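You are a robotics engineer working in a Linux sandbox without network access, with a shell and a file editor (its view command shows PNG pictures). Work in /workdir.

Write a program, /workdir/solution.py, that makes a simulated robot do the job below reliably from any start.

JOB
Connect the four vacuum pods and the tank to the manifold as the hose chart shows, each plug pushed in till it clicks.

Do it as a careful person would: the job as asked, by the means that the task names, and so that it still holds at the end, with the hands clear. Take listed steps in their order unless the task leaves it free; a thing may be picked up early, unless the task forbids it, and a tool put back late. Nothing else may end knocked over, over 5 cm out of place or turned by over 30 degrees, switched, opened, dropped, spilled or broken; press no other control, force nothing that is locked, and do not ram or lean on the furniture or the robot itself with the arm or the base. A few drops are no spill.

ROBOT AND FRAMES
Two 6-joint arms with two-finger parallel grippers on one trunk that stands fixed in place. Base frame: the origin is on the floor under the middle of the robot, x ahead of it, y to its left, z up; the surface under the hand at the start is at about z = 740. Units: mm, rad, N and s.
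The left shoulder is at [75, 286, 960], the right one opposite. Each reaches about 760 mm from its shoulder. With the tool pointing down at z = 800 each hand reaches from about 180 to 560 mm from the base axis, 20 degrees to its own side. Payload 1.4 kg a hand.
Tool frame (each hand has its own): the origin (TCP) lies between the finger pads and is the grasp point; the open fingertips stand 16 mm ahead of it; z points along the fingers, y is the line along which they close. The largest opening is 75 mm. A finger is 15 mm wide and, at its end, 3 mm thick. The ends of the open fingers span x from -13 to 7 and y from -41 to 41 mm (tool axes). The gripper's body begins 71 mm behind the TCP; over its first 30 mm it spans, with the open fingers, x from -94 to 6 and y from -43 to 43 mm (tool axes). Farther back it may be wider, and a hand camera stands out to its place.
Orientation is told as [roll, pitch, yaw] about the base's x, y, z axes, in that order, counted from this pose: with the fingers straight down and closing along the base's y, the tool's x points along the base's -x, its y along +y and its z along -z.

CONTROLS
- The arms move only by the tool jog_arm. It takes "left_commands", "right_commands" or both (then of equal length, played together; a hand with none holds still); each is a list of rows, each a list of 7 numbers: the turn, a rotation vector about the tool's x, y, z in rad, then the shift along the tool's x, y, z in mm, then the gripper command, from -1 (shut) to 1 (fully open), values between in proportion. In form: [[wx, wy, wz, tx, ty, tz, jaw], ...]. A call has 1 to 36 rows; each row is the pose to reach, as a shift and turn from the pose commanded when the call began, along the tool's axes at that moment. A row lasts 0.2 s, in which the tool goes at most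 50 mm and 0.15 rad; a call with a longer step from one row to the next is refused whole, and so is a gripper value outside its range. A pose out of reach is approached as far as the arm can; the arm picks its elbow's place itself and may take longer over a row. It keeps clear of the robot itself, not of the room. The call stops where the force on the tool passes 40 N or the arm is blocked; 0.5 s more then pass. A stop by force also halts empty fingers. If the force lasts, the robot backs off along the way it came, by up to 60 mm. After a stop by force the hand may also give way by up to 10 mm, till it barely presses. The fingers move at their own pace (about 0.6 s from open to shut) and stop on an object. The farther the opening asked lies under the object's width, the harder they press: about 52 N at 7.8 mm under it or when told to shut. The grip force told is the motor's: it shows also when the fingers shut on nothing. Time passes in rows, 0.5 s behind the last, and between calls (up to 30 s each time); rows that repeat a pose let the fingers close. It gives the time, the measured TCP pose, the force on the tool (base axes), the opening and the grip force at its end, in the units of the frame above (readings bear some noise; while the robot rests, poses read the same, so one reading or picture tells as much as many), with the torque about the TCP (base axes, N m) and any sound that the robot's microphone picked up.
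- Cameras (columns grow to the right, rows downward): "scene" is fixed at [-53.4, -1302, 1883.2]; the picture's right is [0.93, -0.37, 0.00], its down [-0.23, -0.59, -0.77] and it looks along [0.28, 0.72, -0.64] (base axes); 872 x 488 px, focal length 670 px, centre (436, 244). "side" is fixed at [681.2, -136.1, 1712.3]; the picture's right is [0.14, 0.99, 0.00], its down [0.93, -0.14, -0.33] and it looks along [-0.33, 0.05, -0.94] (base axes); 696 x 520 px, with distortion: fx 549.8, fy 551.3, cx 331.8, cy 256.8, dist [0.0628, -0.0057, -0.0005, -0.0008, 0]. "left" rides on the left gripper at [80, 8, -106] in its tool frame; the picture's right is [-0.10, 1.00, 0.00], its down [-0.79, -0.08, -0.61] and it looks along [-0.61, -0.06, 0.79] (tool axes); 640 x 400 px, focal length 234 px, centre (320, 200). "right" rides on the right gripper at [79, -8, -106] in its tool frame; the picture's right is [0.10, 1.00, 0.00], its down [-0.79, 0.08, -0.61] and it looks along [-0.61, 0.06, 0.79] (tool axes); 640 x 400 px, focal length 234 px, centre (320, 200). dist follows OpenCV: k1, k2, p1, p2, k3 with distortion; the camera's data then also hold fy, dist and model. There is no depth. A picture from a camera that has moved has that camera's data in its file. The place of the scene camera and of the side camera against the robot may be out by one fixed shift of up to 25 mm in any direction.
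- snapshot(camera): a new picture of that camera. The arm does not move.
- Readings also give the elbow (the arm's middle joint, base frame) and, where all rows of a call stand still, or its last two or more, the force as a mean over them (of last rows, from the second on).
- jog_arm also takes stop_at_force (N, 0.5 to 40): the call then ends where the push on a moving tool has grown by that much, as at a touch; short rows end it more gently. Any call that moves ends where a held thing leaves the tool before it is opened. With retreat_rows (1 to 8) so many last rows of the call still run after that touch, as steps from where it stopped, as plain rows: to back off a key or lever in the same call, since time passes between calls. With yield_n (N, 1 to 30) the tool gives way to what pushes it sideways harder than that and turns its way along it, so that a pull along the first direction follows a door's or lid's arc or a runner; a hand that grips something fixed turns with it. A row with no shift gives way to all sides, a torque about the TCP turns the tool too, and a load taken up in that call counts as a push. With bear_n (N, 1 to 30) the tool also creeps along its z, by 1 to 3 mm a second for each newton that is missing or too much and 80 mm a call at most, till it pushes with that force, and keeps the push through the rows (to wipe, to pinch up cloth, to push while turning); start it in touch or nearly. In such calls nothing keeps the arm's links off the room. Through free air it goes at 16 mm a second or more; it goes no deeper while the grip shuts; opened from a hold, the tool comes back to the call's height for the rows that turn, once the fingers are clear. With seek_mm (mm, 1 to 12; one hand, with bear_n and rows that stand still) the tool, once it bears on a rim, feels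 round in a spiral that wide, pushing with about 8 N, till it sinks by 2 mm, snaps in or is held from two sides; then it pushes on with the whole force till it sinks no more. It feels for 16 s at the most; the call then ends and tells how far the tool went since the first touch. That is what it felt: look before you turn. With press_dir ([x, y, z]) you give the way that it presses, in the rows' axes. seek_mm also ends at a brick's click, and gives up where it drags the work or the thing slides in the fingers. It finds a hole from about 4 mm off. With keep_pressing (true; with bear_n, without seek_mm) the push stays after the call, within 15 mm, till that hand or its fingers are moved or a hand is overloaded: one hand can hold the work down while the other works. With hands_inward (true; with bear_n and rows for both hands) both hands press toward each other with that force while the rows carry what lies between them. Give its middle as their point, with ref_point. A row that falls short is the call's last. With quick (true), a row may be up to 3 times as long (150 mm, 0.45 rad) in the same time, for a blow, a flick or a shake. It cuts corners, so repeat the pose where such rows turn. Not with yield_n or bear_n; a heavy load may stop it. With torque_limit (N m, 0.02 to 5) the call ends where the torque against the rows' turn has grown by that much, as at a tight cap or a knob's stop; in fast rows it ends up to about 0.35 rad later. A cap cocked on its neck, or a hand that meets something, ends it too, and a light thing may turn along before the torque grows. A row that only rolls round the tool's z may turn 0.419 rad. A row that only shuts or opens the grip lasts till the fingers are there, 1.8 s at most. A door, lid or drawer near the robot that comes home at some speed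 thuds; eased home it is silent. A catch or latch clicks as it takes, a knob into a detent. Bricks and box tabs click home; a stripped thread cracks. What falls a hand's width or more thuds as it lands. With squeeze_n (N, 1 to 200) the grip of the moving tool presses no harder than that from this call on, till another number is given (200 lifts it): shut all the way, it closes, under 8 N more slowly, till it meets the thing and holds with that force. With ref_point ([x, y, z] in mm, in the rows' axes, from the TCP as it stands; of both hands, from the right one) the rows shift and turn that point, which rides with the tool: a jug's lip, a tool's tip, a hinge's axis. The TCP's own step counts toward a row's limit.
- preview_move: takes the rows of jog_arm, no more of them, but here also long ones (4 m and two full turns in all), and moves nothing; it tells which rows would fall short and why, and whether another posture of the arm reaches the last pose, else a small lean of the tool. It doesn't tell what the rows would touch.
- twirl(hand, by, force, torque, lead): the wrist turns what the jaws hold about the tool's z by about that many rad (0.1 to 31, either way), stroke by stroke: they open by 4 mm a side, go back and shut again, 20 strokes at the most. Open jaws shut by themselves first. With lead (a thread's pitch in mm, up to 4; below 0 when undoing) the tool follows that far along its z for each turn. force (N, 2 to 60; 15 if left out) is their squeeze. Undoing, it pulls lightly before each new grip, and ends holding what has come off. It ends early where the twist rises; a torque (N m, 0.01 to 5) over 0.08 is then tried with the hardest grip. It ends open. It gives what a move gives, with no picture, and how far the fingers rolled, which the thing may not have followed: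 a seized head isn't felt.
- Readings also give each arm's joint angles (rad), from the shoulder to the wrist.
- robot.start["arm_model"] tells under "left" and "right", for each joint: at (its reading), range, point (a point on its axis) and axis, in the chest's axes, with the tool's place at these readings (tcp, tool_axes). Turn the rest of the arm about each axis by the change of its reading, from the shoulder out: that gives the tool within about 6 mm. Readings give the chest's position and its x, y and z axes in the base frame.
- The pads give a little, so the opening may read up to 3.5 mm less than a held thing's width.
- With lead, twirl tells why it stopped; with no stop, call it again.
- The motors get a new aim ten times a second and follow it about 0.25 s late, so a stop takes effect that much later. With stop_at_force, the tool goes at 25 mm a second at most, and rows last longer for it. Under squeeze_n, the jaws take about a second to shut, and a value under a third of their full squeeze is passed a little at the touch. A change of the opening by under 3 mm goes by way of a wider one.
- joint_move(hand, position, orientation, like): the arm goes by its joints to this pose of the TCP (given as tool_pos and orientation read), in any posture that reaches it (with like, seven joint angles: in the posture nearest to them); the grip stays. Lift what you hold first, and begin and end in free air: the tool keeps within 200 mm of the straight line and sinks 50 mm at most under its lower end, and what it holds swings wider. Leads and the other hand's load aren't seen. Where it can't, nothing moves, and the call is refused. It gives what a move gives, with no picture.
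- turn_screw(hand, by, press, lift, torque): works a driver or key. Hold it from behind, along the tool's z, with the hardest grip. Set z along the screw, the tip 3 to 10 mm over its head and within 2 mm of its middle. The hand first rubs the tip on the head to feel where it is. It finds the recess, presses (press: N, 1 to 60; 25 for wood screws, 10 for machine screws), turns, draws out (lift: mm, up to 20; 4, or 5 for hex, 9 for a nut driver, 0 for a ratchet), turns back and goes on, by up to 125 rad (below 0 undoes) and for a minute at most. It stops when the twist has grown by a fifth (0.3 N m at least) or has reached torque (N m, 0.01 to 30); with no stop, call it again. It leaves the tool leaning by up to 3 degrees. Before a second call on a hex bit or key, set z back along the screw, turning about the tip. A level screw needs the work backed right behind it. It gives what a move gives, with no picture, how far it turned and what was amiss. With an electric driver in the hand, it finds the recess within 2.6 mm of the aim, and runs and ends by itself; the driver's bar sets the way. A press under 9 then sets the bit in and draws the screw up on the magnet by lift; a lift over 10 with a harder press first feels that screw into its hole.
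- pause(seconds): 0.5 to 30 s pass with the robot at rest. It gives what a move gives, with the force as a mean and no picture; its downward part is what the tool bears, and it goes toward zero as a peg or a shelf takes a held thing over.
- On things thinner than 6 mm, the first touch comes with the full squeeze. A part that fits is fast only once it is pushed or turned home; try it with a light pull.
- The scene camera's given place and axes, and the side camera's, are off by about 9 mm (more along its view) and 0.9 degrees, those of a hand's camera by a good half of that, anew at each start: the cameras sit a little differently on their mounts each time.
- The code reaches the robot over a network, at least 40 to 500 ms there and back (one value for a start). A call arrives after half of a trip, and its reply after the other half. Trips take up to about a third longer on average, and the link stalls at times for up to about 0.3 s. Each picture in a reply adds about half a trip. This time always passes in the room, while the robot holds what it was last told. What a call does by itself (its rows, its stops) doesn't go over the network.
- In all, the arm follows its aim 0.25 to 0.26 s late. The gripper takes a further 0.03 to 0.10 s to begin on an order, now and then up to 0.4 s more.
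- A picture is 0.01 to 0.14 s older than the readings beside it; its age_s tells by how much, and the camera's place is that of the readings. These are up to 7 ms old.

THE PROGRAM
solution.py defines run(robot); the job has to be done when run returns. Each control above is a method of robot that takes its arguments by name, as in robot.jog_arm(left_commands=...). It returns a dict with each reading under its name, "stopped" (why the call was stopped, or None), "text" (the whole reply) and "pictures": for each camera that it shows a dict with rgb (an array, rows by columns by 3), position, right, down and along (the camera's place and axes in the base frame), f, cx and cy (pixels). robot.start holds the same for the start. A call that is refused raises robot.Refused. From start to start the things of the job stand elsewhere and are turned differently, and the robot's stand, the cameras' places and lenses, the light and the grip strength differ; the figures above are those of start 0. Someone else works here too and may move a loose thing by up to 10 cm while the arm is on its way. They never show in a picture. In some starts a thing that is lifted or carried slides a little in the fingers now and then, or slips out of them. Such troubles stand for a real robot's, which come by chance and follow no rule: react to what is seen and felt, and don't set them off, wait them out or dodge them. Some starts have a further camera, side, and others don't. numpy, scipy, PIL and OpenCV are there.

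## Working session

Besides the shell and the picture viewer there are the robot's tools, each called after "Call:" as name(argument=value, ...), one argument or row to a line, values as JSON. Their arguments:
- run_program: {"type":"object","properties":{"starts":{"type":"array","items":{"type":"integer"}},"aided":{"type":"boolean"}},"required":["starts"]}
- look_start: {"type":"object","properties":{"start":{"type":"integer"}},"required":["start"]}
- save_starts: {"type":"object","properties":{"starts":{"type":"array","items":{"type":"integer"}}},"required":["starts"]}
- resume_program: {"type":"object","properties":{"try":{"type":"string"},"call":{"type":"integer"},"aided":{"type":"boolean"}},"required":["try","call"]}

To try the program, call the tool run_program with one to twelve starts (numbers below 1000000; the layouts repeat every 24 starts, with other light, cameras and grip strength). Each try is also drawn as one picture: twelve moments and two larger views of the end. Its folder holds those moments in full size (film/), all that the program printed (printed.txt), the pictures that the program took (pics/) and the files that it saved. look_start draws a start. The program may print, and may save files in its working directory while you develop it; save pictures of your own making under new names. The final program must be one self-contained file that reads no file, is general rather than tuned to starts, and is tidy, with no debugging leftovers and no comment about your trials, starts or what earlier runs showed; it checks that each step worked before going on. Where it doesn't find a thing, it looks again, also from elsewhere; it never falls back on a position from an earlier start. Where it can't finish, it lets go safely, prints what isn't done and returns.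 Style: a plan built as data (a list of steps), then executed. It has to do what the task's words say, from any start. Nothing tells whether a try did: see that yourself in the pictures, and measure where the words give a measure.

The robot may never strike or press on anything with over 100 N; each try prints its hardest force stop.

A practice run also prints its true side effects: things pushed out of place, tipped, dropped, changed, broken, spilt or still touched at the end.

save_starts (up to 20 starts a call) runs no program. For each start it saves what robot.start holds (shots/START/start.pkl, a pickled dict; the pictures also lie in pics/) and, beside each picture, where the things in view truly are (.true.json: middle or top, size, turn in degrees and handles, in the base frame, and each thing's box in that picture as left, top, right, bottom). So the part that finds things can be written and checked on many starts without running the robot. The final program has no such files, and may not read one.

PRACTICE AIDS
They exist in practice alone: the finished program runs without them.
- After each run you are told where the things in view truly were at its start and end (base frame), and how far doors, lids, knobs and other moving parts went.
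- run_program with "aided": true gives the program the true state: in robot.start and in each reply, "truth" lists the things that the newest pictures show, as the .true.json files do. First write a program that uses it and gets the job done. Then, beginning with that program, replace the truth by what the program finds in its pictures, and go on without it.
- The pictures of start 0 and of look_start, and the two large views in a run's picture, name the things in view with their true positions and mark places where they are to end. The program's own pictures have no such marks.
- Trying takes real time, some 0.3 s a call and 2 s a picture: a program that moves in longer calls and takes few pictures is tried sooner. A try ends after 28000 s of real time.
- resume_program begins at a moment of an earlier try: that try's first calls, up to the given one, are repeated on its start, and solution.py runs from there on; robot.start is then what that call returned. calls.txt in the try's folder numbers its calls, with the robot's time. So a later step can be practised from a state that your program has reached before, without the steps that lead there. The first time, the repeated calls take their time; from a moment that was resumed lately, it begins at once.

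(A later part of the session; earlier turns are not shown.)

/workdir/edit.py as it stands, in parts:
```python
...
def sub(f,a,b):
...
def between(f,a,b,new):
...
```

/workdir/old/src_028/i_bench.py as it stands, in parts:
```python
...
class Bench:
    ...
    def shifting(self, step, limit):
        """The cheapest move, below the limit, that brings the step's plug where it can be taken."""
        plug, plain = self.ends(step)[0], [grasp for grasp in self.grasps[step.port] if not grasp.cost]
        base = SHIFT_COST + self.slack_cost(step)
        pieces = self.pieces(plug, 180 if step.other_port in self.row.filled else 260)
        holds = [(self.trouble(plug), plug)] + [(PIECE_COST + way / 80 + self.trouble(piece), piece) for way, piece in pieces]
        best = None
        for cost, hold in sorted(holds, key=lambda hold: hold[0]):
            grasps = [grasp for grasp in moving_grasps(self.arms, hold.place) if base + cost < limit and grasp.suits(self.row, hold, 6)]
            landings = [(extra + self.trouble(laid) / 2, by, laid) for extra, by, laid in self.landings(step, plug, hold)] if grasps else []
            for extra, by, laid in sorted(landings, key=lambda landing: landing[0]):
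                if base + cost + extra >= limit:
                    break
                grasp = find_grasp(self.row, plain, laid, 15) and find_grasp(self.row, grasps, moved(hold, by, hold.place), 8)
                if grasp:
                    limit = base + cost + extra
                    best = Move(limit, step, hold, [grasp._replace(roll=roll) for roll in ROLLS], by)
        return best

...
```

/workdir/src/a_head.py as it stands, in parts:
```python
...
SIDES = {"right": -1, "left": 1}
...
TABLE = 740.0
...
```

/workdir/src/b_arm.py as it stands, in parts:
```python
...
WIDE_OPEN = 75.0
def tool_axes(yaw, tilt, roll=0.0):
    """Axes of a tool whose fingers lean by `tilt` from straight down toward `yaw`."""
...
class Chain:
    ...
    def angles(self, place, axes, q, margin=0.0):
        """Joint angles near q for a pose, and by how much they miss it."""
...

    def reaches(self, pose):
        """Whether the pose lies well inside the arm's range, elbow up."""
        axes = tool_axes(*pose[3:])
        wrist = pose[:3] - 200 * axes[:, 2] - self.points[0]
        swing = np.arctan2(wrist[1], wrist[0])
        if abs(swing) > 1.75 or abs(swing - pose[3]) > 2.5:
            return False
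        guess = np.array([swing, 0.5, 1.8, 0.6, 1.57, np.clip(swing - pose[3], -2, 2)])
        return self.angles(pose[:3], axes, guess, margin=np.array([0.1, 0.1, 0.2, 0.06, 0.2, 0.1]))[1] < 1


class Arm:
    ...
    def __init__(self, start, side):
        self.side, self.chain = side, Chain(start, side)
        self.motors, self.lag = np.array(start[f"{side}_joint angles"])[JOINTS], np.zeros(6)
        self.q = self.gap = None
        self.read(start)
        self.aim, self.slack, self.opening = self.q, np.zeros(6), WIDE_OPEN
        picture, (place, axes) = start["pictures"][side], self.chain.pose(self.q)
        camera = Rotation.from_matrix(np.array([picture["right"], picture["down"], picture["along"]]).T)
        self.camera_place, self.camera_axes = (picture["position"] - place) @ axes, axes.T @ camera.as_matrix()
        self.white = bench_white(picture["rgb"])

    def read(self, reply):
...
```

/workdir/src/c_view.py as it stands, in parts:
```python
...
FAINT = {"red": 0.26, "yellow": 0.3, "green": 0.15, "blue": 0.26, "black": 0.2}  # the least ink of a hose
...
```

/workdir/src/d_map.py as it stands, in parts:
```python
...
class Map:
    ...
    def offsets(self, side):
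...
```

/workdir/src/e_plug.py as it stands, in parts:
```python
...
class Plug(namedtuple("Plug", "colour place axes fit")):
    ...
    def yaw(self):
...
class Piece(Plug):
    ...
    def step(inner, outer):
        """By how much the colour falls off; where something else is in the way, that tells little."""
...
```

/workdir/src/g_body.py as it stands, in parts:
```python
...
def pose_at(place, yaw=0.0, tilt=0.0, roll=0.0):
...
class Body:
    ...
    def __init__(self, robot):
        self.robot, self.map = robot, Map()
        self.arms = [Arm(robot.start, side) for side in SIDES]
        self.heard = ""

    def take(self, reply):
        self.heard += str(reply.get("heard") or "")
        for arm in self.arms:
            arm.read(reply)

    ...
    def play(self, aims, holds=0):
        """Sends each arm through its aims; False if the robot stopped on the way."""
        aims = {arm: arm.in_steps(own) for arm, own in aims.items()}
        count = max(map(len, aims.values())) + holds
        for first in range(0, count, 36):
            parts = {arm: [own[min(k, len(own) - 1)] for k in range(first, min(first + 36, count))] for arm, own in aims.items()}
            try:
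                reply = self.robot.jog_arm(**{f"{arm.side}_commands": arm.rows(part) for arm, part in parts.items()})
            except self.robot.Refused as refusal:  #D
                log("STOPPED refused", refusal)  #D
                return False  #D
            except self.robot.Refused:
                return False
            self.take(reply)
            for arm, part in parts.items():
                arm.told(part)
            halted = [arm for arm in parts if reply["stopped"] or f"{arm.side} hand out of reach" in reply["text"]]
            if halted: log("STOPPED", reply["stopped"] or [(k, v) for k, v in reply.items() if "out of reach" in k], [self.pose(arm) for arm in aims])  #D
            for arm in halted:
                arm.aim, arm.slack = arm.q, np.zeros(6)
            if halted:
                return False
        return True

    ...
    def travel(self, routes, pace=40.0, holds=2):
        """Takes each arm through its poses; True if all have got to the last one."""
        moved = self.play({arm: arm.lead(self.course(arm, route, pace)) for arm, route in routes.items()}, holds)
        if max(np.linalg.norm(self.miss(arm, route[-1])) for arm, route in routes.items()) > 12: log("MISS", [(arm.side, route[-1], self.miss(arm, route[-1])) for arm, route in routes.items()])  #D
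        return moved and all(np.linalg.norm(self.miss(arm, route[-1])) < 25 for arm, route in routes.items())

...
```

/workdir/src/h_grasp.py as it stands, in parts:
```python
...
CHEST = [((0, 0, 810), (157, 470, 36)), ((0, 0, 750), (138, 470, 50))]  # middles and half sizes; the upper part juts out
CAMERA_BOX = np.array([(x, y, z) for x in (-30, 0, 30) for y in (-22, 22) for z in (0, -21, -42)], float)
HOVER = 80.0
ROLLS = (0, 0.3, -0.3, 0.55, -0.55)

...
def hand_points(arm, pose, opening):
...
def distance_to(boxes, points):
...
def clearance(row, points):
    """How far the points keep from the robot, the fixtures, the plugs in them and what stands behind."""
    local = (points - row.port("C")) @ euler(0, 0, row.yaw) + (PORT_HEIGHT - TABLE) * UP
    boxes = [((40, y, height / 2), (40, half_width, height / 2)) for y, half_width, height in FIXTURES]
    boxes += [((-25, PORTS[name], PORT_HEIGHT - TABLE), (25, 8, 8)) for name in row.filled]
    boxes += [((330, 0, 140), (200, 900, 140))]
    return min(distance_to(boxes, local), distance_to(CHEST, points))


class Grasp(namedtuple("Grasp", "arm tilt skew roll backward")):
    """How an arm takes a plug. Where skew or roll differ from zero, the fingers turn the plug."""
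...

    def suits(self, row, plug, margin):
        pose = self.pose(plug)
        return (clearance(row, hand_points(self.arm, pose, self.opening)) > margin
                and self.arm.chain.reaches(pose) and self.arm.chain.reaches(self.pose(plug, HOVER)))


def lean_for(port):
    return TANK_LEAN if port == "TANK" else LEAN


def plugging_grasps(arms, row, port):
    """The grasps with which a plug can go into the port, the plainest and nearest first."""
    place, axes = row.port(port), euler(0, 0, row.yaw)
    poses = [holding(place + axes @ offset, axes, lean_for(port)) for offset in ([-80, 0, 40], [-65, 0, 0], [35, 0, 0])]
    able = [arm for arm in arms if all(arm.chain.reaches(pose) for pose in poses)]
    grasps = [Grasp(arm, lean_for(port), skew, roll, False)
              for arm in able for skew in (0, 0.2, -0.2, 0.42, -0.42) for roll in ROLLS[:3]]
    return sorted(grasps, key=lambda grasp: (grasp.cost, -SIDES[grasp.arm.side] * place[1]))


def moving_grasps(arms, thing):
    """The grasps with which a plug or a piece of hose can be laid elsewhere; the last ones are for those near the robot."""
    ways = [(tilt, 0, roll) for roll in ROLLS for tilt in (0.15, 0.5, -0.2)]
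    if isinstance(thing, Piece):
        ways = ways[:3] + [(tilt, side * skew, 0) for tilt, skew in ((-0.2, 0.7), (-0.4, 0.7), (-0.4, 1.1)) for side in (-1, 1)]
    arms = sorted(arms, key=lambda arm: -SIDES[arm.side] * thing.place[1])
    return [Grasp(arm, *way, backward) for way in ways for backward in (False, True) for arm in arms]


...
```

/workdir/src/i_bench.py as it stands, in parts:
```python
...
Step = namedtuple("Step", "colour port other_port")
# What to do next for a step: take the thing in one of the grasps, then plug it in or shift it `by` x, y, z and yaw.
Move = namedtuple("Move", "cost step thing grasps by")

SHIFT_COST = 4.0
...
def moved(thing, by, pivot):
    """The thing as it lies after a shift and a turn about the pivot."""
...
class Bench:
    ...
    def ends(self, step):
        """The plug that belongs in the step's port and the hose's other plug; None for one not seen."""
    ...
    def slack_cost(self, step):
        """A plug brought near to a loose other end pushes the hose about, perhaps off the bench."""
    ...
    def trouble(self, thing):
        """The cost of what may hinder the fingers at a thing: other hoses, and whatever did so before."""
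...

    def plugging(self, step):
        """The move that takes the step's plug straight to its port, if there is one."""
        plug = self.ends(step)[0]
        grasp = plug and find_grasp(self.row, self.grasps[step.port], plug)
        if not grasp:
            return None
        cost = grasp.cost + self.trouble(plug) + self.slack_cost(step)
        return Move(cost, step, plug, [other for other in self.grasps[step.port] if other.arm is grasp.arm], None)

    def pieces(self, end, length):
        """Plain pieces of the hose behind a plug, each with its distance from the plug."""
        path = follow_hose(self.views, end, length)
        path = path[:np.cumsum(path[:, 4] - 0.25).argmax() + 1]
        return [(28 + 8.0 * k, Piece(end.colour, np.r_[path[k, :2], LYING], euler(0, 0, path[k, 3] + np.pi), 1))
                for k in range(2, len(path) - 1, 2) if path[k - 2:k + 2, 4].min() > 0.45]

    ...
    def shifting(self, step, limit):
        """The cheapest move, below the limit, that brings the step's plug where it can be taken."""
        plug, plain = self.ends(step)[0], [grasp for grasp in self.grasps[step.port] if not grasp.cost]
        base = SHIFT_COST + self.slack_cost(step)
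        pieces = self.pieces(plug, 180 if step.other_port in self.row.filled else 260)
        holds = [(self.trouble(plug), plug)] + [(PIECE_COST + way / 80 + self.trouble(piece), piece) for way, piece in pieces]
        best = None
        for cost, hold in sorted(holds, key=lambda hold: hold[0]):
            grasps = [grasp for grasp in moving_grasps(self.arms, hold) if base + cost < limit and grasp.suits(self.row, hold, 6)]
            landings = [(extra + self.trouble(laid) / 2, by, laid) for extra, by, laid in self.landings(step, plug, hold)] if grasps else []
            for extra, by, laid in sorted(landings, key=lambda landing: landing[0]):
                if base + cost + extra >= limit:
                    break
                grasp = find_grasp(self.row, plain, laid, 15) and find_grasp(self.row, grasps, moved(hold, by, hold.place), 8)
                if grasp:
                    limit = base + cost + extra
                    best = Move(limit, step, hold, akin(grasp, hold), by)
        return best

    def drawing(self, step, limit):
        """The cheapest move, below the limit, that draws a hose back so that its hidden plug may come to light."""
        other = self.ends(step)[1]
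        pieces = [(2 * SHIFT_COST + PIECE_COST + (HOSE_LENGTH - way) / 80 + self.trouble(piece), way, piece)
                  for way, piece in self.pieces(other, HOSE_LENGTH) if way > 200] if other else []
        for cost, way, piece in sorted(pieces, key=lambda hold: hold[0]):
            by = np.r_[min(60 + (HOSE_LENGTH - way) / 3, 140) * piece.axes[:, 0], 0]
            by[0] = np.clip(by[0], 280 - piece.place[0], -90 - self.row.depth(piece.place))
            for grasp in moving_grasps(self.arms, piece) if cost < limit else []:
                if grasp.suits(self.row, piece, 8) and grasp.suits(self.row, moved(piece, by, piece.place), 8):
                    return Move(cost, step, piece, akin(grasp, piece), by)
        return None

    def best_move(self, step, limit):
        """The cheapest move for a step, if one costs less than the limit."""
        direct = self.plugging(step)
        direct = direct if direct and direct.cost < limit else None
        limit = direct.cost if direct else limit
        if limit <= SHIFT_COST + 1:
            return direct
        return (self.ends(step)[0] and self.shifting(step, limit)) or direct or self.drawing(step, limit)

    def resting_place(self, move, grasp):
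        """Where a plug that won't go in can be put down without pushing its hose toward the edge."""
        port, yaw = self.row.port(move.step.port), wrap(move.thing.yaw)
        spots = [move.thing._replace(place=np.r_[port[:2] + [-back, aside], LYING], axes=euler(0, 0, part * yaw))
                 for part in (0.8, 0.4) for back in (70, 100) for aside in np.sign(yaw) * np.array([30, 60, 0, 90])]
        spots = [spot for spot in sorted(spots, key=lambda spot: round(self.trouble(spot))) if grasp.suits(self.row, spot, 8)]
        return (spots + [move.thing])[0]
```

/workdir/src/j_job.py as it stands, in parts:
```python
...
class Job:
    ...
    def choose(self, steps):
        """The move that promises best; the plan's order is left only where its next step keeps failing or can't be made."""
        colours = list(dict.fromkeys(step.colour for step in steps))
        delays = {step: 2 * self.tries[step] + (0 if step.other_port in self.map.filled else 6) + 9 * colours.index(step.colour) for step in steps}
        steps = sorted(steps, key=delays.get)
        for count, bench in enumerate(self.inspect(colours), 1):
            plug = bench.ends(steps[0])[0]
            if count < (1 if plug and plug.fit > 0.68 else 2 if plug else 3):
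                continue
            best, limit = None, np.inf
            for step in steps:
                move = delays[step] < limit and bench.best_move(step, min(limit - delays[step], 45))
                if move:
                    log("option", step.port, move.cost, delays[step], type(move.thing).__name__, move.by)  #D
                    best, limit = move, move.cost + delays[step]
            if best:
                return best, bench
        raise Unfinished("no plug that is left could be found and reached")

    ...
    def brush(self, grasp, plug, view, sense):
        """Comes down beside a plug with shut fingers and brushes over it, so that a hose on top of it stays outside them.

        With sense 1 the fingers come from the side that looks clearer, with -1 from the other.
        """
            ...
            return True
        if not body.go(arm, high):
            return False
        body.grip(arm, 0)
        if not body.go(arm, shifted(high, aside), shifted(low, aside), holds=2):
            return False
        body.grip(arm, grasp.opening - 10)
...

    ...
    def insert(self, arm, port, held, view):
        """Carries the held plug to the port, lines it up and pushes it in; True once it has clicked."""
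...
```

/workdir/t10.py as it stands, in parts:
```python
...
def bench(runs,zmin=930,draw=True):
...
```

```bash
cd /workdir && cat src/e_plug.py
```

```text
# ---------------------------------------------------------------- plugs

PLUG = np.array([13.2, 7.05, 7.05])  # half sizes of a plug's body; its x points along the pin
PIN_TIP = 22.8
FERRULE = 5.4  # radius of the metal cone behind the body
ROUNDING = 2.0
LYING = TABLE + 7.4
HOSE_LEVEL = TABLE + 5
HOSE_LENGTH = 480.0
CREDIBLE = 0.57  # a bare hose is seldom more like a plug than this
CORNERS = np.array([(x, y, z) for x in (-1, 1) for y in (-1, 1) for z in (-1, 1)]) * (PLUG - ROUNDING)
# Points by which a plug is known: on its flanks and ends, along body and ferrule, and where its hose may run.
RIM = np.array([(x, y, 0) for y in (-5, 5) for x in (-10, -5, 0, 5, 10)] + [(x, y, 0) for x in (11.2, -11.2) for y in (-4.5, 0, 4.5)])
RIM_NORMALS = np.repeat([(0, -1, 0), (0, 1, 0), (1, 0, 0), (-1, 0, 0)], [5, 5, 3, 3], axis=0)
SPINE = np.array([(x, 0, 3) for x in (-8, -4, 0, 4, 8, -16.5, -18.5)])
TRAIL = np.array([(x, y, -2) for y in np.linspace(-16, 16, 9) for x in (-28, -35, -42)])
KINKS = np.linspace(-1.6, 1.6, 13)
ROOTS = np.array([[[(-21 - way * np.cos(kink + curl * way), aside + way * np.sin(kink + curl * way), -1.5) for way in range(4, 25, 5)]
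                   for curl in (-0.018, 0, 0.018) for aside in (-2.5, 0, 2.5)] for kink in KINKS])


class Plug(namedtuple("Plug", "colour place axes fit")):
    """A plug's pose, and the part of its outline that the pictures bear out."""

    @property
    def yaw(self):
        return np.arctan2(self.axes[1, 0], self.axes[0, 0])

    @property
    def dip(self):
        return -np.arcsin(self.axes[2, 0])

    @property
    def tip(self):
        return self.at([PIN_TIP, 0, 0])

    def at(self, offsets):
        return self.place + offsets @ self.axes.T


class Piece(Plug):
    """A short piece of a hose; its x points along the hose toward the end in question."""


def outline(eye, place, axes):
    """Points along a plug's outline as seen from the eye, and the outward normals there."""
    corners, sight = place + CORNERS @ axes.T, unit(place - eye)
    across = unit(np.cross(sight, [0.3, 0.5, 0.8]))
    local = (corners - eye) @ np.array([across, np.cross(sight, across), sight]).T
    hull = corners[cv2.convexHull((1000 * local[:, :2] / local[:, 2:]).astype(np.float32), returnPoints=False).ravel()]
    points, normals = [], []
    for a, b in zip(hull, np.roll(hull, -1, axis=0)):
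        normal = np.cross(unit(a - eye), b - a)
        count = int(np.linalg.norm(normal) / 1.2) + 1
        normal = unit(normal + 1e-9) * np.sign(normal @ (a - place))
        points.append(a + np.outer((np.arange(count) + 0.5) / count, b - a) + ROUNDING * normal)
        normals.append(np.tile(normal, (count, 1)))
    points, normals = np.vstack(points), np.vstack(normals)
    rear = place - PLUG[0] * axes[:, 0]
    behind, aside, above = (eye - rear) @ axes
    if behind > 0:
        return points, normals
    # Seen from behind, the ferrule hides a part of the outline, and its rim takes that part's place.
    ferrule = rear - np.outer([0, 4, 8, 12], axes[:, 0])
    free = np.linalg.norm(np.cross(points[:, None] - ferrule, sight), axis=2).min(1) > FERRULE + 0.5
    arc = np.arctan2(above, aside) + np.linspace(-1, 1, 10)
    radial = np.c_[0 * arc, np.cos(arc), np.sin(arc)] @ axes.T
    inward = unit(np.cross(np.cross(axes[:, 0], radial), sight))
    return np.vstack([points[free], rear + FERRULE * radial]), np.vstack([normals[free], -inward * np.sign(inward @ axes[:, 0])[:, None]])


def edge_offsets(view, colour, points, normals, span):
    """How far outward the colour's edge lies from each outline point, and whether it shows."""
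    steps = np.linspace(-span, span, 25)
    share = view.at(view.share(colour), points[:, None] + normals[:, None] * steps[:, None])
    crossing = (share[:, :-1] >= 0.5) & (share[:, 1:] < 0.5)
    rows = np.arange(len(points))
    nearest = np.argmin(np.where(crossing, np.abs(steps[:-1] + steps[1:]), np.inf), axis=1)
    found = crossing[rows, nearest]
    inner, outer = share[rows, nearest], share[rows, nearest + 1]
    offsets = steps[nearest] + (steps[1] - steps[0]) * (inner - 0.5) / np.where(found, inner - outer, 1)
    return np.where(found, offsets, 0), found, np.isfinite(share[:, 12])


def fit_plug(views, guess, spread, spans=(7, 6, 4, 3, 2.5, 2, 2, 2)):
    """Fits a plug's outline to the views, as placed for the last of them.

    `spread` tells how far the guess may be out: shift and turn in the guess's own axes.
    Further unknowns are the blur's widening of the outline and a shift of each earlier view.
    """
    weights = np.r_[spread, 0.3, [1.0] * 3 * (len(views) - 1)] ** -2.0
    unknown = np.zeros(len(weights))
    for span in spans:
        place, axes = guess.place + guess.axes @ unknown[:3], guess.axes @ turn(unknown[3:6])
        normal, gradient, agreed, shown = np.diag(weights), -weights * unknown, 0, 0
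        for k, view in enumerate(reversed(views)):
            shift = slice(4 + 3 * k, 7 + 3 * k)
            centre = place + (unknown[shift] if k else 0)
            pixel = np.linalg.norm(centre - view.place) / view.focus
            points, normals = outline(view.place, centre, axes)
            offsets, found, visible = edge_offsets(view, guess.colour, points + normals * pixel * unknown[6], normals, span)
            slopes = np.zeros((len(points), len(unknown)))
            slopes[:, :3], slopes[:, 3:6] = normals @ guess.axes, np.cross(points - centre, normals) @ guess.axes
            slopes[:, 6] = pixel
            if k:
                slopes[:, shift] = normals
            trust = found / (1 + (offsets / (span / 5)) ** 2) / (span / 3 * max(pixel, 0.7)) ** 2
            normal += slopes.T @ (slopes * trust[:, None])
            gradient += slopes.T @ (trust * offsets)
            agreed += np.sum(found & (np.abs(offsets) < max(0.8, 0.8 * pixel)))
            shown += max(visible.sum(), 20)
        unknown += np.linalg.solve(normal, gradient)
    return Plug(guess.colour, guess.place + guess.axes @ unknown[:3], guess.axes @ turn(unknown[3:6]), agreed / shown)


def fit_lying(high, low, plug):
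    """Fits a plug to two views. Its hose or another one may hold it off the bench, all of it or its rear end."""
    sight = (high.place - plug.place) / (high.place - plug.place)[2]
    fits = []
    for height, dip in ((0, 0), (6, 0), (12, 0), (3, 0.2), (5, 0.35), (7, 0.5)):
        guess = plug._replace(place=plug.place + height * sight, axes=plug.axes @ euler(0, dip, 0))
        fit = fit_plug([high, low], guess, [10, 10, 4, 0.2, 0.04 + 0.1 * dip, 0.2])
        fits.append((fit.fit - 0.005 * abs(fit.place[2] - LYING - PLUG[0] * dip) - 0.08 * (dip > 0), fit))
    return max(fits, key=lambda fit: fit[0])[1]


def fit_rear(view, held):
    """Shifts a held plug, which shows from behind, so that its ferrule's rim fits the view."""
    arc = np.linspace(0, np.pi, 14)
    rim = np.c_[0 * arc, np.cos(arc), np.sin(arc)]
    pale = np.minimum(view.rgb.min(2), 0.4) if held.colour == "black" else (1 - view.saturation) * np.minimum(3.3 * view.value, 0.4)
    spread = np.array([3.0, 0.5, 1.3])
    grid = np.stack(np.meshgrid(*[np.linspace(-1, 1, n) for n in (13, 5, 13)]), -1).reshape(-1, 3) * spread
    best = np.zeros(3)
    for reach, width in ((4.5, 0.9), (1.5, 0.7), (0.6, 0.6), (0.2, 0.6)):
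        trials = best + reach * grid
        inner, outer = (view.in_hand(pale, held.at(trials[:, None] + radius * rim - [PLUG[0], 0, 0]))
                        for radius in (FERRULE - width, FERRULE + width))
        steps = np.nan_to_num((inner - outer) / (inner + outer + 0.3)).mean(1)
        score = steps / max(steps.max(), 0.03) - 0.04 * np.log1p((trials / spread) ** 2).sum(1)
        best = trials[score.argmax()]
    return held._replace(place=held.at(best), fit=steps[score.argmax()])


def fit_nose(views, held):
    """Pitches a held plug about its rear end, till its nose is at the first edge beyond its top face."""
    rear, eye = held.at([-PLUG[0], 0, 0]), views[-1].eye
    over = unit(np.cross(unit((held.place - eye) @ held.axes) * [1, 0, 1], [0, 1, 0]))
    nose = np.outer(np.linspace(-4, 4, 7), [0, 1, 0]) + (PLUG - ROUNDING) * [1, 0, 1] + ROUNDING * over + [PLUG[0], 0, 0]
    over = held.axes @ over
    pitches = np.radians(np.arange(-25, 25, 0.25))
    turns = held.axes @ Rotation.from_rotvec(np.outer(-pitches, [0, 1, 0])).as_matrix()
    lines = rear + nose @ turns.transpose(0, 2, 1)
    top = (unit(lines[:, 3] - eye) - unit(held.at(PLUG * [-1, 0, 1]) - eye)) @ over > 0.0165
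    pitches, turns, lines = pitches[top], turns[top], lines[top]
    before, beyond = (np.array([view.in_hand(view.rgb, lines + side * 0.7 * over) for view in views]) for side in (-1, 1))
    changes = np.median((beyond - before) / (np.linalg.norm(beyond + before, axis=-1, keepdims=True) + 0.5), axis=2)
    shading = np.clip(np.median(changes[:, :16], axis=1, keepdims=True), -0.025, 0.025)
    steps = np.sqrt(np.mean(np.sum((changes - shading) ** 2, axis=2), axis=0))
    earlier = np.r_[np.zeros(12), np.maximum.accumulate(steps)[:-12]]
    best = np.argmax(np.log(steps + 0.02) - 1.5 * np.log(np.maximum(earlier, 0.025)) - 0.4 * np.log1p((pitches / 0.06) ** 2))
    return Plug(held.colour, rear + PLUG[0] * turns[best, :, 0], turns[best], min(held.fit, steps[best]))


def fit_held(views, held):
    """The pose, in the tool's frame, of the plug between the fingers, from the views since it last slid."""
    fits = [fit_rear(view, held) for view in views]
    sights = [unit(fit.at([-PLUG[0], 0, 0]) - views[-1].eye) for fit in fits]
    same = [k for k, sight in enumerate(sights) if np.linalg.norm(sight - sights[-1]) < 0.003]
    rear = fits[-1]._replace(place=np.mean([fits[k].place for k in same], axis=0))
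    return fit_nose([views[k] for k in same], rear)._replace(fit=rear.fit)


def hose_shows(views, colour, points, yaws):
    """How well a hose through each point, running at its yaw, fits the views: 1 at best."""
    sides = np.stack([-np.sin(yaws), np.cos(yaws), 0 * yaws], -1)[..., None, :] * np.array([-8.5, -2, 0, 2, 8.5])[:, None]
    ridges = [view.at(view.ink(colour), points[..., None, :] + sides) @ [-0.5, 0.3, 0.4, 0.3, -0.5] for view in views]
    ridge = np.maximum(np.nan_to_num(np.fmax.reduce(ridges), nan=0.03), 0)
    return ridge / (ridge + 0.08)


def follow_hose(views, plug, length, step=8.0):
    """The likeliest course of a plug's hose as rows of x, y, z, yaw and how well it shows."""
    bends = np.array([-0.22, -0.08, 0, 0.08, 0.22])
    start = plug.place - (PLUG[0] + 7) * plug.axes[:, 0]
    paths, scores = np.r_[start[:2], HOSE_LEVEL, plug.yaw + np.pi, 0][None, None], np.zeros(1)
    for _ in range(int(length / step)):
        yaws, scores = (paths[:, -1, 3:4] + bends).ravel(), (scores[:, None] - 3 * bends ** 2).ravel()
        paths = np.repeat(paths, len(bends), axis=0)
        ends = paths[:, -1, :3] + step * np.c_[np.cos(yaws), np.sin(yaws), 0 * yaws]
        shows = hose_shows(views, plug.colour, ends, yaws)
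        order = np.argsort(-scores - shows)
        best = order[np.sort(np.unique(np.c_[ends[order] // 3, yaws[order] // 0.2], axis=0, return_index=True)[1])[:150]]
        paths, scores = np.concatenate([paths, np.c_[ends, yaws, shows][:, None]], axis=1)[best], (scores + shows)[best]
    return paths[0, 1:]


def find_hose(view, piece):
    """The piece of hose that lies nearest to where one was expected, or None."""
    aside, yaws = (grid.ravel() for grid in np.meshgrid(np.arange(-40.0, 41), piece.yaw + np.linspace(-0.5, 0.5, 11)))
    middles = np.r_[piece.place[:2], HOSE_LEVEL] + np.outer(aside, piece.axes[:, 1])
    points = middles[:, None] + np.c_[np.cos(yaws), np.sin(yaws), 0 * yaws][:, None] * np.linspace(-16, 16, 7)[:, None]
    shows = hose_shows([view], piece.colour, points, np.repeat(yaws[:, None], 7, axis=1)).mean(1)
    best = np.argmax(shows - 0.005 * np.abs(aside))
    return Piece(piece.colour, np.r_[middles[best, :2], LYING], euler(0, 0, yaws[best]), shows[best]) if shows[best] > 0.4 else None


def likeness(view, colour, places, yaw):
    """How like the view a plug at each place, pointing at this yaw, would be: about 0.8 at best."""
    axes, sights = euler(0, 0, yaw), unit(places - view.place)[:, None]
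    normals = RIM_NORMALS @ axes.T
    far = np.sum(normals * sights, axis=2, keepdims=True)  # far edges show at the top, near ones at the bottom
    rim, normals = RIM @ axes.T + 5 * np.sign(far) * UP, unit(normals - far * sights)
    offsets = [rim, rim + 5.5 * normals, *(np.tile(part @ axes.T, (len(places), 1, 1)) for part in (SPINE, TRAIL))]
    seen = np.nan_to_num(view.at(view.layers(colour), places[:, None] + np.hstack(offsets)), nan=-1.0).transpose(2, 0, 1)
    inside, outside, body, ferrule, trail = np.split(seen, np.cumsum([len(RIM), len(RIM), 5, 2]), axis=2)
    level = np.maximum(np.sort(body[0])[:, -2, None], 1.5 * FAINT[colour])

    def step(inner, outer):
        """By how much the colour falls off; where something else is in the way, that tells little."""
        fall = np.clip((inner[0] - np.maximum(outer[0], 0)) / level, -0.3, 0.85)
        return fall + np.maximum(inner[1], np.abs(outer[1])) * (0.4 - fall) * np.where(fall > 0.4, 0.5, 1)

    right, left, nose, shoulders = (part.mean(1) for part in np.split(step(inside, outside), [5, 10, 13], axis=1))
    rays = np.split(trail, 9, axis=2)
    hose = np.max([step(rays[k], [np.maximum(rays[k - 2][0], rays[k + 2][0]), 0]).mean(1) for k in range(2, 7)], axis=0)
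    rear = np.maximum(shoulders, step(body[..., :1], ferrule).max(1))
    parts = [np.minimum(right, left), (right + left) / 2, nose, rear, step(body, [0, 0]).mean(1), hose]
    return np.dot([0.12, 0.32, 0.28, 0.1, 0.08, 0.1], parts) - 0.04 * (colour == "black")  # shadows are black too


def rooted(view, plug):
    """How plainly a hose leaves from the plug's rear end, from 0 to 1."""
    ink, others = np.moveaxis(view.at(view.layers(plug.colour), plug.at(ROOTS)), -1, 0)
    shows = np.nan_to_num(np.maximum(np.minimum(ink / FAINT[plug.colour], 1), 0.3 * others), nan=0.3)
    return np.max(0.75 * shows.mean(2) + 0.25 * shows.min(2) - 0.15 * np.abs(KINKS)[:, None])


def spot_plugs(view, colour, wanted, expected):
    """The likeliest plugs of a colour that lie on the bench, at places for which `wanted` holds."""
    grid = np.stack(np.meshgrid(np.arange(162.0, 600, 4), np.arange(-600.0, 600, 4), [LYING]), -1)[:, :, 0]
    inked = cv2.blur(np.nan_to_num(view.at(view.ink(colour), grid)), (3, 3)) > 0.75 * FAINT[colour]
    places = grid[inked & (np.linalg.norm(grid - view.place, axis=2) < 480)]
    places = places[wanted(places)]
    if not len(places):
        return []
    yaws = np.arange(-9, 9) * np.pi / 9
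    scores = np.array([likeness(view, colour, places, yaw) for yaw in yaws])
    if expected:
        scores -= 0.15 * np.sin(yaws - expected.yaw)[:, None] ** 2
    plugs = []
    while scores.max() > 0.38 and len(plugs) < 3:
        yaw, place = (values[k] for values, k in zip((yaws, places), np.unravel_index(scores.argmax(), scores.shape)))
        scores[:, np.linalg.norm(places - place, axis=1) < 30] = 0
        near = place + list(product(range(-3, 4), range(-3, 4), [0]))
        ways = []
        for flip in (0, np.pi):
            fine = {trial: likeness(view, colour, near, trial) for trial in yaw + flip + np.linspace(-0.24, 0.24, 7)}
            best = max(fine, key=lambda trial: fine[trial].max())
            ways.append(Plug(colour, near[fine[best].argmax()], euler(0, 0, best), fine[best].max()))
        roots = np.array([rooted(view, way) for way in ways])
        fits = np.array([way.fit for way in ways])
        # Where a hose leaves from both ends, this is more likely a part of the hose.
        plugs.append(ways[np.argmax(fits + roots)]._replace(fit=fits.max() - 0.2 * max(roots.min() - 0.2, 0)))
    return plugs


def crowding(views, colour, points):
    """The part of the points at which all views show a hose of another colour; mere shadows don't count."""
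    return np.any([np.fmin.reduce([view.at(view.share(other), points) for view in views]) > (0.85 if other == "black" else 0.6)
                   for other in COLOURS if other != colour], axis=0).mean()


def clutter(views, plug):
    """The part of the fingers' room on and beside a plug that other hoses take up."""
    room = np.array([[(x, y, 12 if abs(y) < 8 else 4) for y in range(-18, 19, 2)] for x in range(-14, 9, 2)])
    return crowding(views, plug.colour, np.r_[plug.place[:2], TABLE] + room @ euler(0, 0, plug.yaw).T)


def snared(view, held):
    """Whether the top of a held plug fails to show, as when another hose is caught between the fingers."""
    top = held.at(np.array([[(x, y, PLUG[2]) for x in np.linspace(-12, 4, 7)] for y in np.linspace(-5.5, 5.5, 12)]))
    hue, saturation, value = cv2.split(cv2.cvtColor(np.nan_to_num(view.in_hand(view.rgb, top)), cv2.COLOR_RGB2HSV))
    if held.colour == "black":
        foreign = (saturation > 0.4) & (saturation * value > 0.05)
    else:
        astray = np.abs(wrap(np.radians(hue - HUES[held.colour])))
        foreign = saturation * np.cos(np.minimum(1.5 * astray, np.pi)) < 0.7 * FAINT[held.colour]
    return np.sort(foreign.mean(0))[2] > 0.2
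```

```bash
cd /workdir && cat t56.py; echo ------; cat t52.py; echo ------; cat t9.py; echo -----; cat dbg.py; echo ----; cat off.py; cat s.sh
```

```text
from off import *
import pickle
from scipy.optimize import least_squares
P,OP,R=pickle.load(open('edge3.pkl','rb'))
O=np.array([(4,38,16),(5,44,-16),(4,56,-42),(4,60,-62),(-90,61,-64),(-52,57,-43),(4,38,16)],float)
C=np.array([(39,22,-126),(82,8,-102),(101,11,-125),(101,11,-150)],float)
hull=np.vstack([np.linspace(a,b,5) for L in(O,C) for a,b in zip(L,L[1:])]);hull=np.vstack([hull,hull*[1,-1,1]])
W=P[:,None,:3]+np.einsum('nij,kj->nki',R,hull)
def box(p,lo,hi):
    d=np.abs(p-(lo+hi)/2)-(hi-lo)/2
    return d.max(-1)
def dist(v,parts=False):
    X,ZT,Y,ZB,bx,by,bz,bx2,by2,z2=v
    d=np.stack([box(W,np.array([-200,-Y,ZB]),np.array([X,Y,ZT])),box(W,np.array([-200,300-by,800]),np.array([bx,300+by,1100])),box(W,np.array([-200,300-by2,z2]),np.array([bx2,300+by2,1100]))],-1).min(1)
    return d if parts else d.min(1)
v=np.array([167,859,440,792,110,45,1000,125,50,930.])
for fs in(8,2):
    v=least_squares(dist,v,loss='soft_l1',f_scale=fs,max_nfev=30).x
    r=dist(v);print(np.percentile(r,[1,5,25,50,75,95,99]).round(1),v)
bd=dist(v,True).argmin(1);print(np.bincount(bd))
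for i in np.argsort(-r)[:25]: print(P[i].round(2),r[i].round(0),bd[i])
------
from off import *
import pickle
st=pickle.load(open('shots/23/start.pkl','rb'));arms=[Arm(st,s) for s in SIDES];m=Map();m.state[36:38]=420,125
for K in(Piece,Plug):
  for y in(0,120,250,400):
    o=[]
    for x in range(160,226,5):
        p=K('red',np.array([x,y,LYING]),euler(0,0,np.pi/2),1);g=find_grasp(m,moving_grasps(arms,p),p,6)
        o.append('%d:%s'%(x,'-' if not g else '%s%.1f/%.1f/%.1f%s'%(g.arm.side[0],g.tilt,g.skew,g.roll,'b'*g.backward)))
    print(K.__name__,y,' '.join(o))
------
"""t9.py run:n ... planner on recorded vantage views"""
from off import *
import pickle
st=pickle.load(open('shots/0/start.pkl','rb'));arms=[Arm(st,s) for s in SIDES]
CH={'green':('POD 4','C'),'blue':('POD 2','D'),'red':('POD 3','A'),'black':('TANK','IN'),'yellow':('POD 1','B')}
plan=[Step(c,a,b) for c,(p,q) in CH.items() for a,b in((p,q),(q,p))]
for a in sys.argv[1:]:
  r,ns=a.split(':');V=views(r.replace('/','_start'))
  for n in map(int,ns.split(',')):
    ms=[max(m for m in V if m<=n+1 and V[m]['gap']>70)]
    while max([m for m in V if m<ms[-1]])>=ms[-1]-2 and V[max([m for m in V if m<ms[-1]])]['gap']>70 and len(ms)<6: ms.append(max([m for m in V if m<ms[-1]]))
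    vs=[mkview(V[m]) for m in ms if V[m]['tool_axes'][0,2]<.3];m=vs[0].map;t=time.time()
    G={p:plugging_grasps(arms,m,p) for p in PORTS};b=Bench(m,G,arms,[])
    for v in vs: b.add(v,{s.colour for s in plan if s.port not in m.filled})
    print(r,n,len(vs),'views %.1fs'%(time.time()-t))
    for s in [s for s in plan if s.port not in m.filled and(s.port not in MANIFOLD or s.other_port in m.filled)]:
        t=time.time();a=b.plugging(s);c=b.best_move(s,45);e=b.ends(s)[0]
        print('  ',s.colour,s.port,e and '(%d %d %d f%.2f)'%(*e.place[:2],np.degrees(e.yaw),e.fit),a and '%.1f%s'%(a.cost,a.grasps[0].arm.side[0]),'|',c and('direct' if c.by is None else '%.1f %s (%d %d) %s t%.1f%s by %d %d %d'%(c.cost,type(c.thing).__name__,*c.thing.place[:2],c.grasps[0].arm.side[0],c.grasps[0].tilt,'b'*c.grasps[0].backward,*c.by[:2],np.degrees(c.by[3]))),'%.1fs'%(time.time()-t))
-----
"""dev only hooks, imported by the debug build"""
import pickle,sys,os,time,numpy as np,cv2
from rec import Rec
np.set_printoptions(suppress=True,linewidth=220,precision=1,floatmode='fixed',legacy='1.25')
G={}
def begin(robot):
    r=Rec(robot);G['r']=r;G['v']=open('views.pkl','wb')
    if 'arm_model' not in r.start:
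        st=pickle.load(open('/workdir/shots/0/start.pkl','rb'));s=dict(r.pause(seconds=.5));s['arm_model']=st['arm_model'];s['pictures']={}
        for k in('left','right'): s['pictures'][k]=r.snapshot(camera=k)['pictures'][k]
        r.start=s
    return r
def log(*a):
    r=G.get('r')
    if r: print('%d %.0f'%(r.n,r.t),*[('%.2f'%x if isinstance(x,float) else x) for x in a])
def show(p):
    if p is None: return 'None'
    return '%s %s yaw %.1f pitch %.1f fit %.2f'%(p.colour,p.place,np.degrees(p.yaw),np.degrees(np.arcsin(p.axes[2,0])),p.fit)
def true(p):
    r=G.get('r');place=p.place if hasattr(p,'place') else p[:3]
    T=[t for t in (r.truth or []) if 'plug' in t['name'] and (not hasattr(p,'colour') or p.colour in t['name'])]
    if not T: return ''
    t=min(T,key=lambda t:np.linalg.norm(np.array(t['centre'])-place));c=np.array(t['centre'])
    if not hasattr(p,'colour') and 'row' in G:
        d=c-[*G['row'],772];d[1]-=min((320,215,90,45,0,-45,-90,-195,-295,-395),key=lambda y:abs(y-d[1]));d[0]+=22
        return 'REL %d %d %d t%s'%(*d,t['tilt'])
    return 'TRUE %d %d %d t%s'%(*c,t['tilt'])
def keep_view(v,body):
    r=G['r'];a=v.arm;x,y=body.map.state[36:38]
    G['row']=(min((420,470,520),key=lambda k:abs(k-x)),min((-125,-75,-25,25,75,125),key=lambda k:abs(k-y+x*body.map.yaw)))
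    pickle.dump(dict(n=r.n,side=a.side,q=v.q,gap=v.gap,place=v.place,axes=v.axes,tool_place=v.tool_place,tool_axes=v.tool_axes,white=a.white,state=body.map.state.copy(),cov=body.map.cov.copy(),
      camera_place=a.camera_place,camera_axes=a.camera_axes,ports=v.ports,f=v.focus,c=v.centre+.5,truth=r.truth,filled=set(body.map.filled),rgb=cv2.imencode('.png',np.clip(v.rgb*a.white+.5,0,255).astype(np.uint8))[1]),G['v']);G['v'].flush()

def unseated(m):
    r=G['r'];x,y=G['row'];o=[]
    P={"POD 1": 320, "POD 2": 215, "A": 90, "B": 45, "C": 0, "D": -45, "IN": -90,"POD 3": -195, "POD 4": -295, "TANK": -395}
    for t in r.truth or []:
        if 'plug' not in t['name']: continue
        c=t['centre']
        for p in m.filled:
            if abs(c[1]-y-P[p])<5 and abs(c[2]-771)<6 and x-30<c[0]<x-15.5: o.append('%s dx%d'%(p,c[0]-x+22))
        if c[2]<735: o.append('%s z%d'%(t['name'].split()[0],c[2]))
    return 'OUT '+' '.join(o) if o else ''
----
"""offline helpers"""
import glob,sys,time,json,types
from rec import load,unpack
from mont import mont
from dbg import show
log=lambda *a:None
keep_view=log;true=unseated=lambda p:''
exec(''.join(open(f).read()+'\n' for f in sorted(glob.glob('/workdir/src/*.py'))))
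np.set_printoptions(suppress=True,linewidth=200,precision=2)
def bgr(v,g=200): return np.clip(v.rgb[...,::-1]*g,0,255).astype(np.uint8).copy()
def mkview(d):
    a=types.SimpleNamespace(side=d['side'],q=d['q'],gap=d['gap'],white=d['white'],camera_place=d['camera_place'],camera_axes=d['camera_axes'])
    v=View(dict(rgb=cv2.imdecode(d['rgb'],1),f=d['f'],cx=d['c'][0],cy=d['c'][1]),a)
    for k in('place','axes','tool_place','tool_axes','ports','n','truth','state','cov'): setattr(v,k,d[k])
    v.mask_gripper();v.map=Map();v.map.state=d['state'].copy();v.map.cov=d['cov'].copy();v.map.row_found=True;v.map.filled=d.get('filled',set());return v
def rundir(r): return glob.glob(f'/workdir/runs/*{r}')[0] if not r.startswith('/') else r
def views(r): return {d['n']:d for d in load(rundir(r),'views.pkl')}
def zoom(v,centre,size,k,pts=(),mask=False,g=200):
    c=np.round(centre).astype(int);x0,y0=c[0]-size[0]//2,c[1]-size[1]//2
    M=np.array([[k,0,-k*x0+(k-1)/2],[0,k,-k*y0+(k-1)/2]],float);im=cv2.warpAffine(bgr(v,g),M,(int(size[0]*k),int(size[1]*k)),flags=cv2.INTER_CUBIC)
    if mask:
        m=cv2.warpAffine(v.blind,M,im.shape[1::-1],flags=cv2.INTER_NEAREST).astype(np.uint8);im[cv2.morphologyEx(m,cv2.MORPH_GRADIENT,np.ones((2,2)))>0]=(255,255,0)
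    for P,col in pts:
        for p in np.reshape(P,(-1,2)):
            if np.isfinite(p).all(): cv2.circle(im,tuple((M@np.r_[p,1]).round().astype(int)),1,col,-1)
    return im
python sm.py "$@" | sed -E 's/ low\(p[-0-9.]+ f([0-9.]+)\)/ f\1/; s/ => True//; s/ => False/ --/' | grep -v '^ *[0-9]* OUT' | cut -c1-300
```

```bash
cd /workdir && cat edit.py && cat > /tmp/e1.py <<'EOF'
import sys; sys.path.insert(0,'/workdir')
from edit import *
# ---- reach and guard
sub('b_arm','''    def reaches(self, pose):
        """Whether the pose lies well inside the arm's range, elbow up."""''','''    def posture(self, pose):
        """Joint angles for a pose that lies well inside the arm's range, elbow up; else None."""''')
sub('b_arm','''            return False
        guess = np.array([swing, 0.5, 1.8, 0.6, 1.57, np.clip(swing - pose[3], -2, 2)])
        return self.angles(pose[:3], axes, guess, margin=np.array([0.1, 0.1, 0.2, 0.06, 0.2, 0.1]))[1] < 1
''','''            return None
        guess = np.array([swing, 0.5, 1.8, 0.6, 1.57, np.clip(swing - pose[3], -2, 2)])
        q, miss = self.angles(pose[:3], axes, guess, margin=np.array([0.1, 0.1, 0.2, 0.06, 0.2, 0.1]))
        return q if miss < 1 else None
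''')
sub('b_arm','''        self.aim, self.slack, self.opening = self.q, np.zeros(6), WIDE_OPEN
''','''        self.aim, self.slack, self.opening = self.q, np.zeros(6), WIDE_OPEN
        self.refused = []  # poses that the robot would not take it to
''')
sub('g_body','''        self.heard = ""

    def take''','''        self.heard = ""
        self.short = []  # arms for which the last call was out of reach

    def take''')
sub('g_body','''        self.heard += str(reply.get("heard") or "")
''','''        self.heard += str(reply.get("heard") or "")
        self.short = [arm for arm in self.arms if f"{arm.side} hand out of reach" in reply["text"]]
''')
sub('g_body','''reply["stopped"] or f"{arm.side} hand out of reach" in reply["text"]]''','''reply["stopped"] or arm in self.short]''')
sub('g_body','''        if max(np.linalg.norm(self.miss(arm, route[-1])) for arm, route in routes.items()) > 12''','''        for arm in set(self.short) & set(routes):
            arm.refused.append(routes[arm][-1])
        if max(np.linalg.norm(self.miss(arm, route[-1])) for arm, route in routes.items()) > 12''')
between('h_grasp','CHEST = ','CAMERA_BOX','''# The robot's trunk and shoulders, as boxes with middles and half sizes.
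TRUNK = [((0, 0, 826), (157, 427, 23)), ((0, 0, 750), (138, 427, 50)),
         *(((0, y, z), half) for y in (-300, 300) for z, half in ((950, (89, 35, 140)), (1030, (115, 22, 60))))]
GUARD = 13.0  # the robot keeps this outline of a wide open hand so far from them
HAND_OUTLINE = np.vstack([np.linspace(a, b, 5) * [1, side, 1] for line in (
    [(4, 38, 16), (5, 44, -16), (4, 56, -42), (4, 60, -62), (-90, 61, -64), (-52, 57, -43), (4, 38, 16)],
    [(39, 22, -126), (82, 8, -102), (101, 11, -125), (101, 11, -150)]) for a, b in zip(line, line[1:]) for side in (-1, 1)])
''')
sub('h_grasp','ROLLS = (0, 0.3, -0.3, 0.55, -0.55)','ROLLS = (0, 0.3, -0.3)')
sub('h_grasp','distance_to(CHEST, points))\n','''distance_to(TRUNK, points))


def attainable(row, arm, pose):
    """Whether the robot will take the hand to the pose. It guards its trunk by its readings, not by the map."""
    if any(np.abs(pose - other)[:3].max() < 12 and np.abs(pose - other)[3:].max() < 0.1 for other in arm.refused):
        return False
    if distance_to(TRUNK, pose[:3] + HAND_OUTLINE @ tool_axes(*pose[3:]).T) < -GUARD:
        return False
    q = arm.chain.posture(pose)
    if q is None:
        return False
    place, axes = arm.chain.pose(q - row.offsets(arm.side))
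    return distance_to(TRUNK, place + HAND_OUTLINE @ axes.T) > GUARD
''')
between('h_grasp','''    def suits(self, row, plug, margin):''','def lean_for','''
class Rake(namedtuple("Rake", "arm tilt beyond")):
    """How an arm sets its open fingers down between the robot and a hose that lies too near to be gripped."""

    opening = 28

    def pose(self, piece, height=0.0):
        slant = (self.opening / 2 + 2) * abs(piece.axes[0, 0] / piece.axes[1, 0])
        x = piece.place[0] - self.beyond - slant - height * np.tan(self.tilt)
        return pose_at([x, piece.place[1], TABLE + 18 + height], tilt=self.tilt)


def suits(row, grasp, thing, margin):
    """Whether the hand can come down on the thing, keeping that margin from all that stands fast."""
    return (clearance(row, hand_points(grasp.arm, grasp.pose(thing), grasp.opening)) > margin
            and all(attainable(row, grasp.arm, grasp.pose(thing, height)) for height in (0, HOVER, 28)))


def find_grasp(row, grasps, thing, margin=4.0):
    return next((grasp for grasp in grasps if suits(row, grasp, thing, margin)), None)


''')
sub('h_grasp','all(arm.chain.reaches(pose) for pose in poses)','all(attainable(row, arm, pose) for pose in poses)')
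sub('h_grasp','for roll in ROLLS[:3]]','for roll in ROLLS]')
s=open('/workdir/src/h_grasp.py').read()
s=s[:s.index('def moving_grasps')]+'''def nearest_first(arms, thing):
    return sorted(arms, key=lambda arm: -SIDES[arm.side] * thing.place[1])


def moving_grasps(arms, thing):
    """The grasps with which a plug or a piece of hose can be laid elsewhere; the rolled ones are for those near the robot."""
    return [Grasp(arm, tilt, 0, roll, backward)
            for roll in ROLLS for tilt in (0.15, 0.5, -0.2) for backward in (False, True) for arm in nearest_first(arms, thing)]


def akin(grasp, thing):
    """A moving grasp, and those to fall back on if the thing lies a little differently."""
    return [grasp] + [other for other in moving_grasps([grasp.arm], thing) if other.backward == grasp.backward]


def rakes(arms, piece):
    return [Rake(arm, tilt, beyond) for beyond in (13, 8, 4) for tilt in (-0.35, -0.5) for arm in nearest_first(arms, piece)]
'''
open('/workdir/src/h_grasp.py','w').write(s)
# ---- bench
sub('i_bench','''# What to do next for a step: take the thing in one of the grasps, then plug it in or shift it `by` x, y, z and yaw.
Move = namedtuple("Move", "cost step thing grasps by")''','''# What to do next for a step: "connect" the thing, or "shift" or "rake" it `by` x, y, z and yaw, in one of the grasps.
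Move = namedtuple("Move", "cost step action thing grasps by")''')
sub('i_bench','Move(cost, step, plug, [other','Move(cost, step, "connect", plug, [other')
sub('i_bench','grasp.suits(self.row, hold, 6)','suits(self.row, grasp, hold, 6)')
sub('i_bench','Move(limit, step, hold,','Move(limit, step, "shift", hold,')
sub('i_bench','''if grasp.suits(self.row, piece, 8) and grasp.suits(self.row, moved(piece, by, piece.place), 8):
                    return Move(cost, step, piece,''','''if all(suits(self.row, grasp, lying, 8) for lying in (piece, moved(piece, by, piece.place))):
                    return Move(cost, step, "shift", piece,''')
sub('i_bench','grasp.suits(self.row, spot, 8)','suits(self.row, grasp, spot, 8)')
sub('i_bench','''    def drawing(self, step, limit):''','''    def raking(self, step, limit):
        """The cheapest move, below the limit, that rakes the step's plug away from the robot."""
        plug = self.ends(step)[0]
        pieces = [(SHIFT_COST + 2 + way / 40 + self.trouble(piece) + self.slack_cost(step), piece)
                  for way, piece in self.pieces(plug, 130) if abs(piece.axes[1, 0]) > 0.75] if plug.place[0] < 215 else []
        for cost, piece in sorted(pieces, key=lambda hold: hold[0]):
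            rake = cost < limit and find_grasp(self.row, rakes(self.arms, piece), piece, 2)
            if rake:
                return Move(cost, step, "rake", piece, rakes([rake.arm], piece), np.r_[260 - plug.place[0], 0, 0, 0])
        return None

    def drawing(self, step, limit):''')
between('i_bench','''        direct = self.plugging(step)''','''    def resting_place''','''        best = None
        for way in (self.plugging, self.raking, self.shifting) if self.ends(step)[0] else ():
            best = way(step, best.cost if best else limit) or best
            if best and best.cost <= SHIFT_COST + 1:
                break
        return best or self.drawing(step, limit)

''')
between('i_bench','''    def plugging(self, step):''','''    def pieces''','''    def plugging(self, step, limit):
        """The move that takes the step's plug straight to its port, if there is one below the limit."""
        plug = self.ends(step)[0]
        grasp = find_grasp(self.row, self.grasps[step.port], plug)
        cost = grasp.cost + self.trouble(plug) + self.slack_cost(step) if grasp else np.inf
        if cost >= limit:
            return None
        return Move(cost, step, "connect", plug, [other for other in self.grasps[step.port] if other.arm is grasp.arm], None)

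''')
sub('j_job','move = delays[step] < limit and bench.best_move','move = delays[step] < limit and bench.best_move')
sub('e_plug','< 0.7 * FAINT[held.colour]','< 0.45 * FAINT[held.colour]')
EOF
python /tmp/e1.py && sed -n 40,110p src/h_grasp.py
```

```text
def P(f): return f if '.' in f else f'/workdir/src/{f}.py'
def sub(f,a,b):
    f=P(f);s=open(f).read();assert s.count(a)==1,(f,a,s.count(a));open(f,'w').write(s.replace(a,b))
def between(f,a,b,new):
    f=P(f);s=open(f).read();i=s.index(a);j=s.index(b,i+1) if b else len(s);open(f,'w').write(s[:i]+new+s[j:])
    return (np.abs(points[:, None] - middles) - halves).max(2).min()


def clearance(row, points):
    """How far the points keep from the robot, the fixtures, the plugs in them and what stands behind."""
    local = (points - row.port("C")) @ euler(0, 0, row.yaw) + (PORT_HEIGHT - TABLE) * UP
    boxes = [((40, y, height / 2), (40, half_width, height / 2)) for y, half_width, height in FIXTURES]
    boxes += [((-25, PORTS[name], PORT_HEIGHT - TABLE), (25, 8, 8)) for name in row.filled]
    boxes += [((330, 0, 140), (200, 900, 140))]
    return min(distance_to(boxes, local), distance_to(TRUNK, points))


def attainable(row, arm, pose):
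    """Whether the robot will take the hand to the pose. It guards its trunk by its readings, not by the map."""
    if any(np.abs(pose - other)[:3].max() < 12 and np.abs(pose - other)[3:].max() < 0.1 for other in arm.refused):
        return False
    if distance_to(TRUNK, pose[:3] + HAND_OUTLINE @ tool_axes(*pose[3:]).T) < -GUARD:
        return False
    q = arm.chain.posture(pose)
    if q is None:
        return False
    place, axes = arm.chain.pose(q - row.offsets(arm.side))
    return distance_to(TRUNK, place + HAND_OUTLINE @ axes.T) > GUARD


class Grasp(namedtuple("Grasp", "arm tilt skew roll backward")):
    """How an arm takes a plug. Where skew or roll differ from zero, the fingers turn the plug."""

    @property
    def opening(self):
        return 28 + 20 * abs(self.skew) + 8 * abs(self.roll)

    @property
    def cost(self):
        return 5 * abs(self.skew) + 8 * abs(self.roll)

    def pose(self, plug, height=0.0):
        """The pose for taking the plug, or the one from which the fingers come down on it by that height."""
        dip = min(plug.dip, max(self.tilt, 0)) if plug.dip > 0.1 and not self.backward else 0
        axes = euler(self.roll, dip, plug.yaw + self.skew + np.pi * self.backward)
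        return holding(plug.place + (height + 8 * abs(self.roll)) * axes[:, 2], axes, self.tilt)


class Rake(namedtuple("Rake", "arm tilt beyond")):
    """How an arm sets its open fingers down between the robot and a hose that lies too near to be gripped."""

    opening = 28

    def pose(self, piece, height=0.0):
        slant = (self.opening / 2 + 2) * abs(piece.axes[0, 0] / piece.axes[1, 0])
        x = piece.place[0] - self.beyond - slant - height * np.tan(self.tilt)
        return pose_at([x, piece.place[1], TABLE + 18 + height], tilt=self.tilt)


def suits(row, grasp, thing, margin):
    """Whether the hand can come down on the thing, keeping that margin from all that stands fast."""
    return (clearance(row, hand_points(grasp.arm, grasp.pose(thing), grasp.opening)) > margin
            and all(attainable(row, grasp.arm, grasp.pose(thing, height)) for height in (0, HOVER, 28)))


def find_grasp(row, grasps, thing, margin=4.0):
    return next((grasp for grasp in grasps if suits(row, grasp, thing, margin)), None)


def lean_for(port):
    return TANK_LEAN if port == "TANK" else LEAN


def plugging_grasps(arms, row, port):
    """The grasps with which a plug can go into the port, the plainest and nearest first."""
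    place, axes = row.port(port), euler(0, 0, row.yaw)
```

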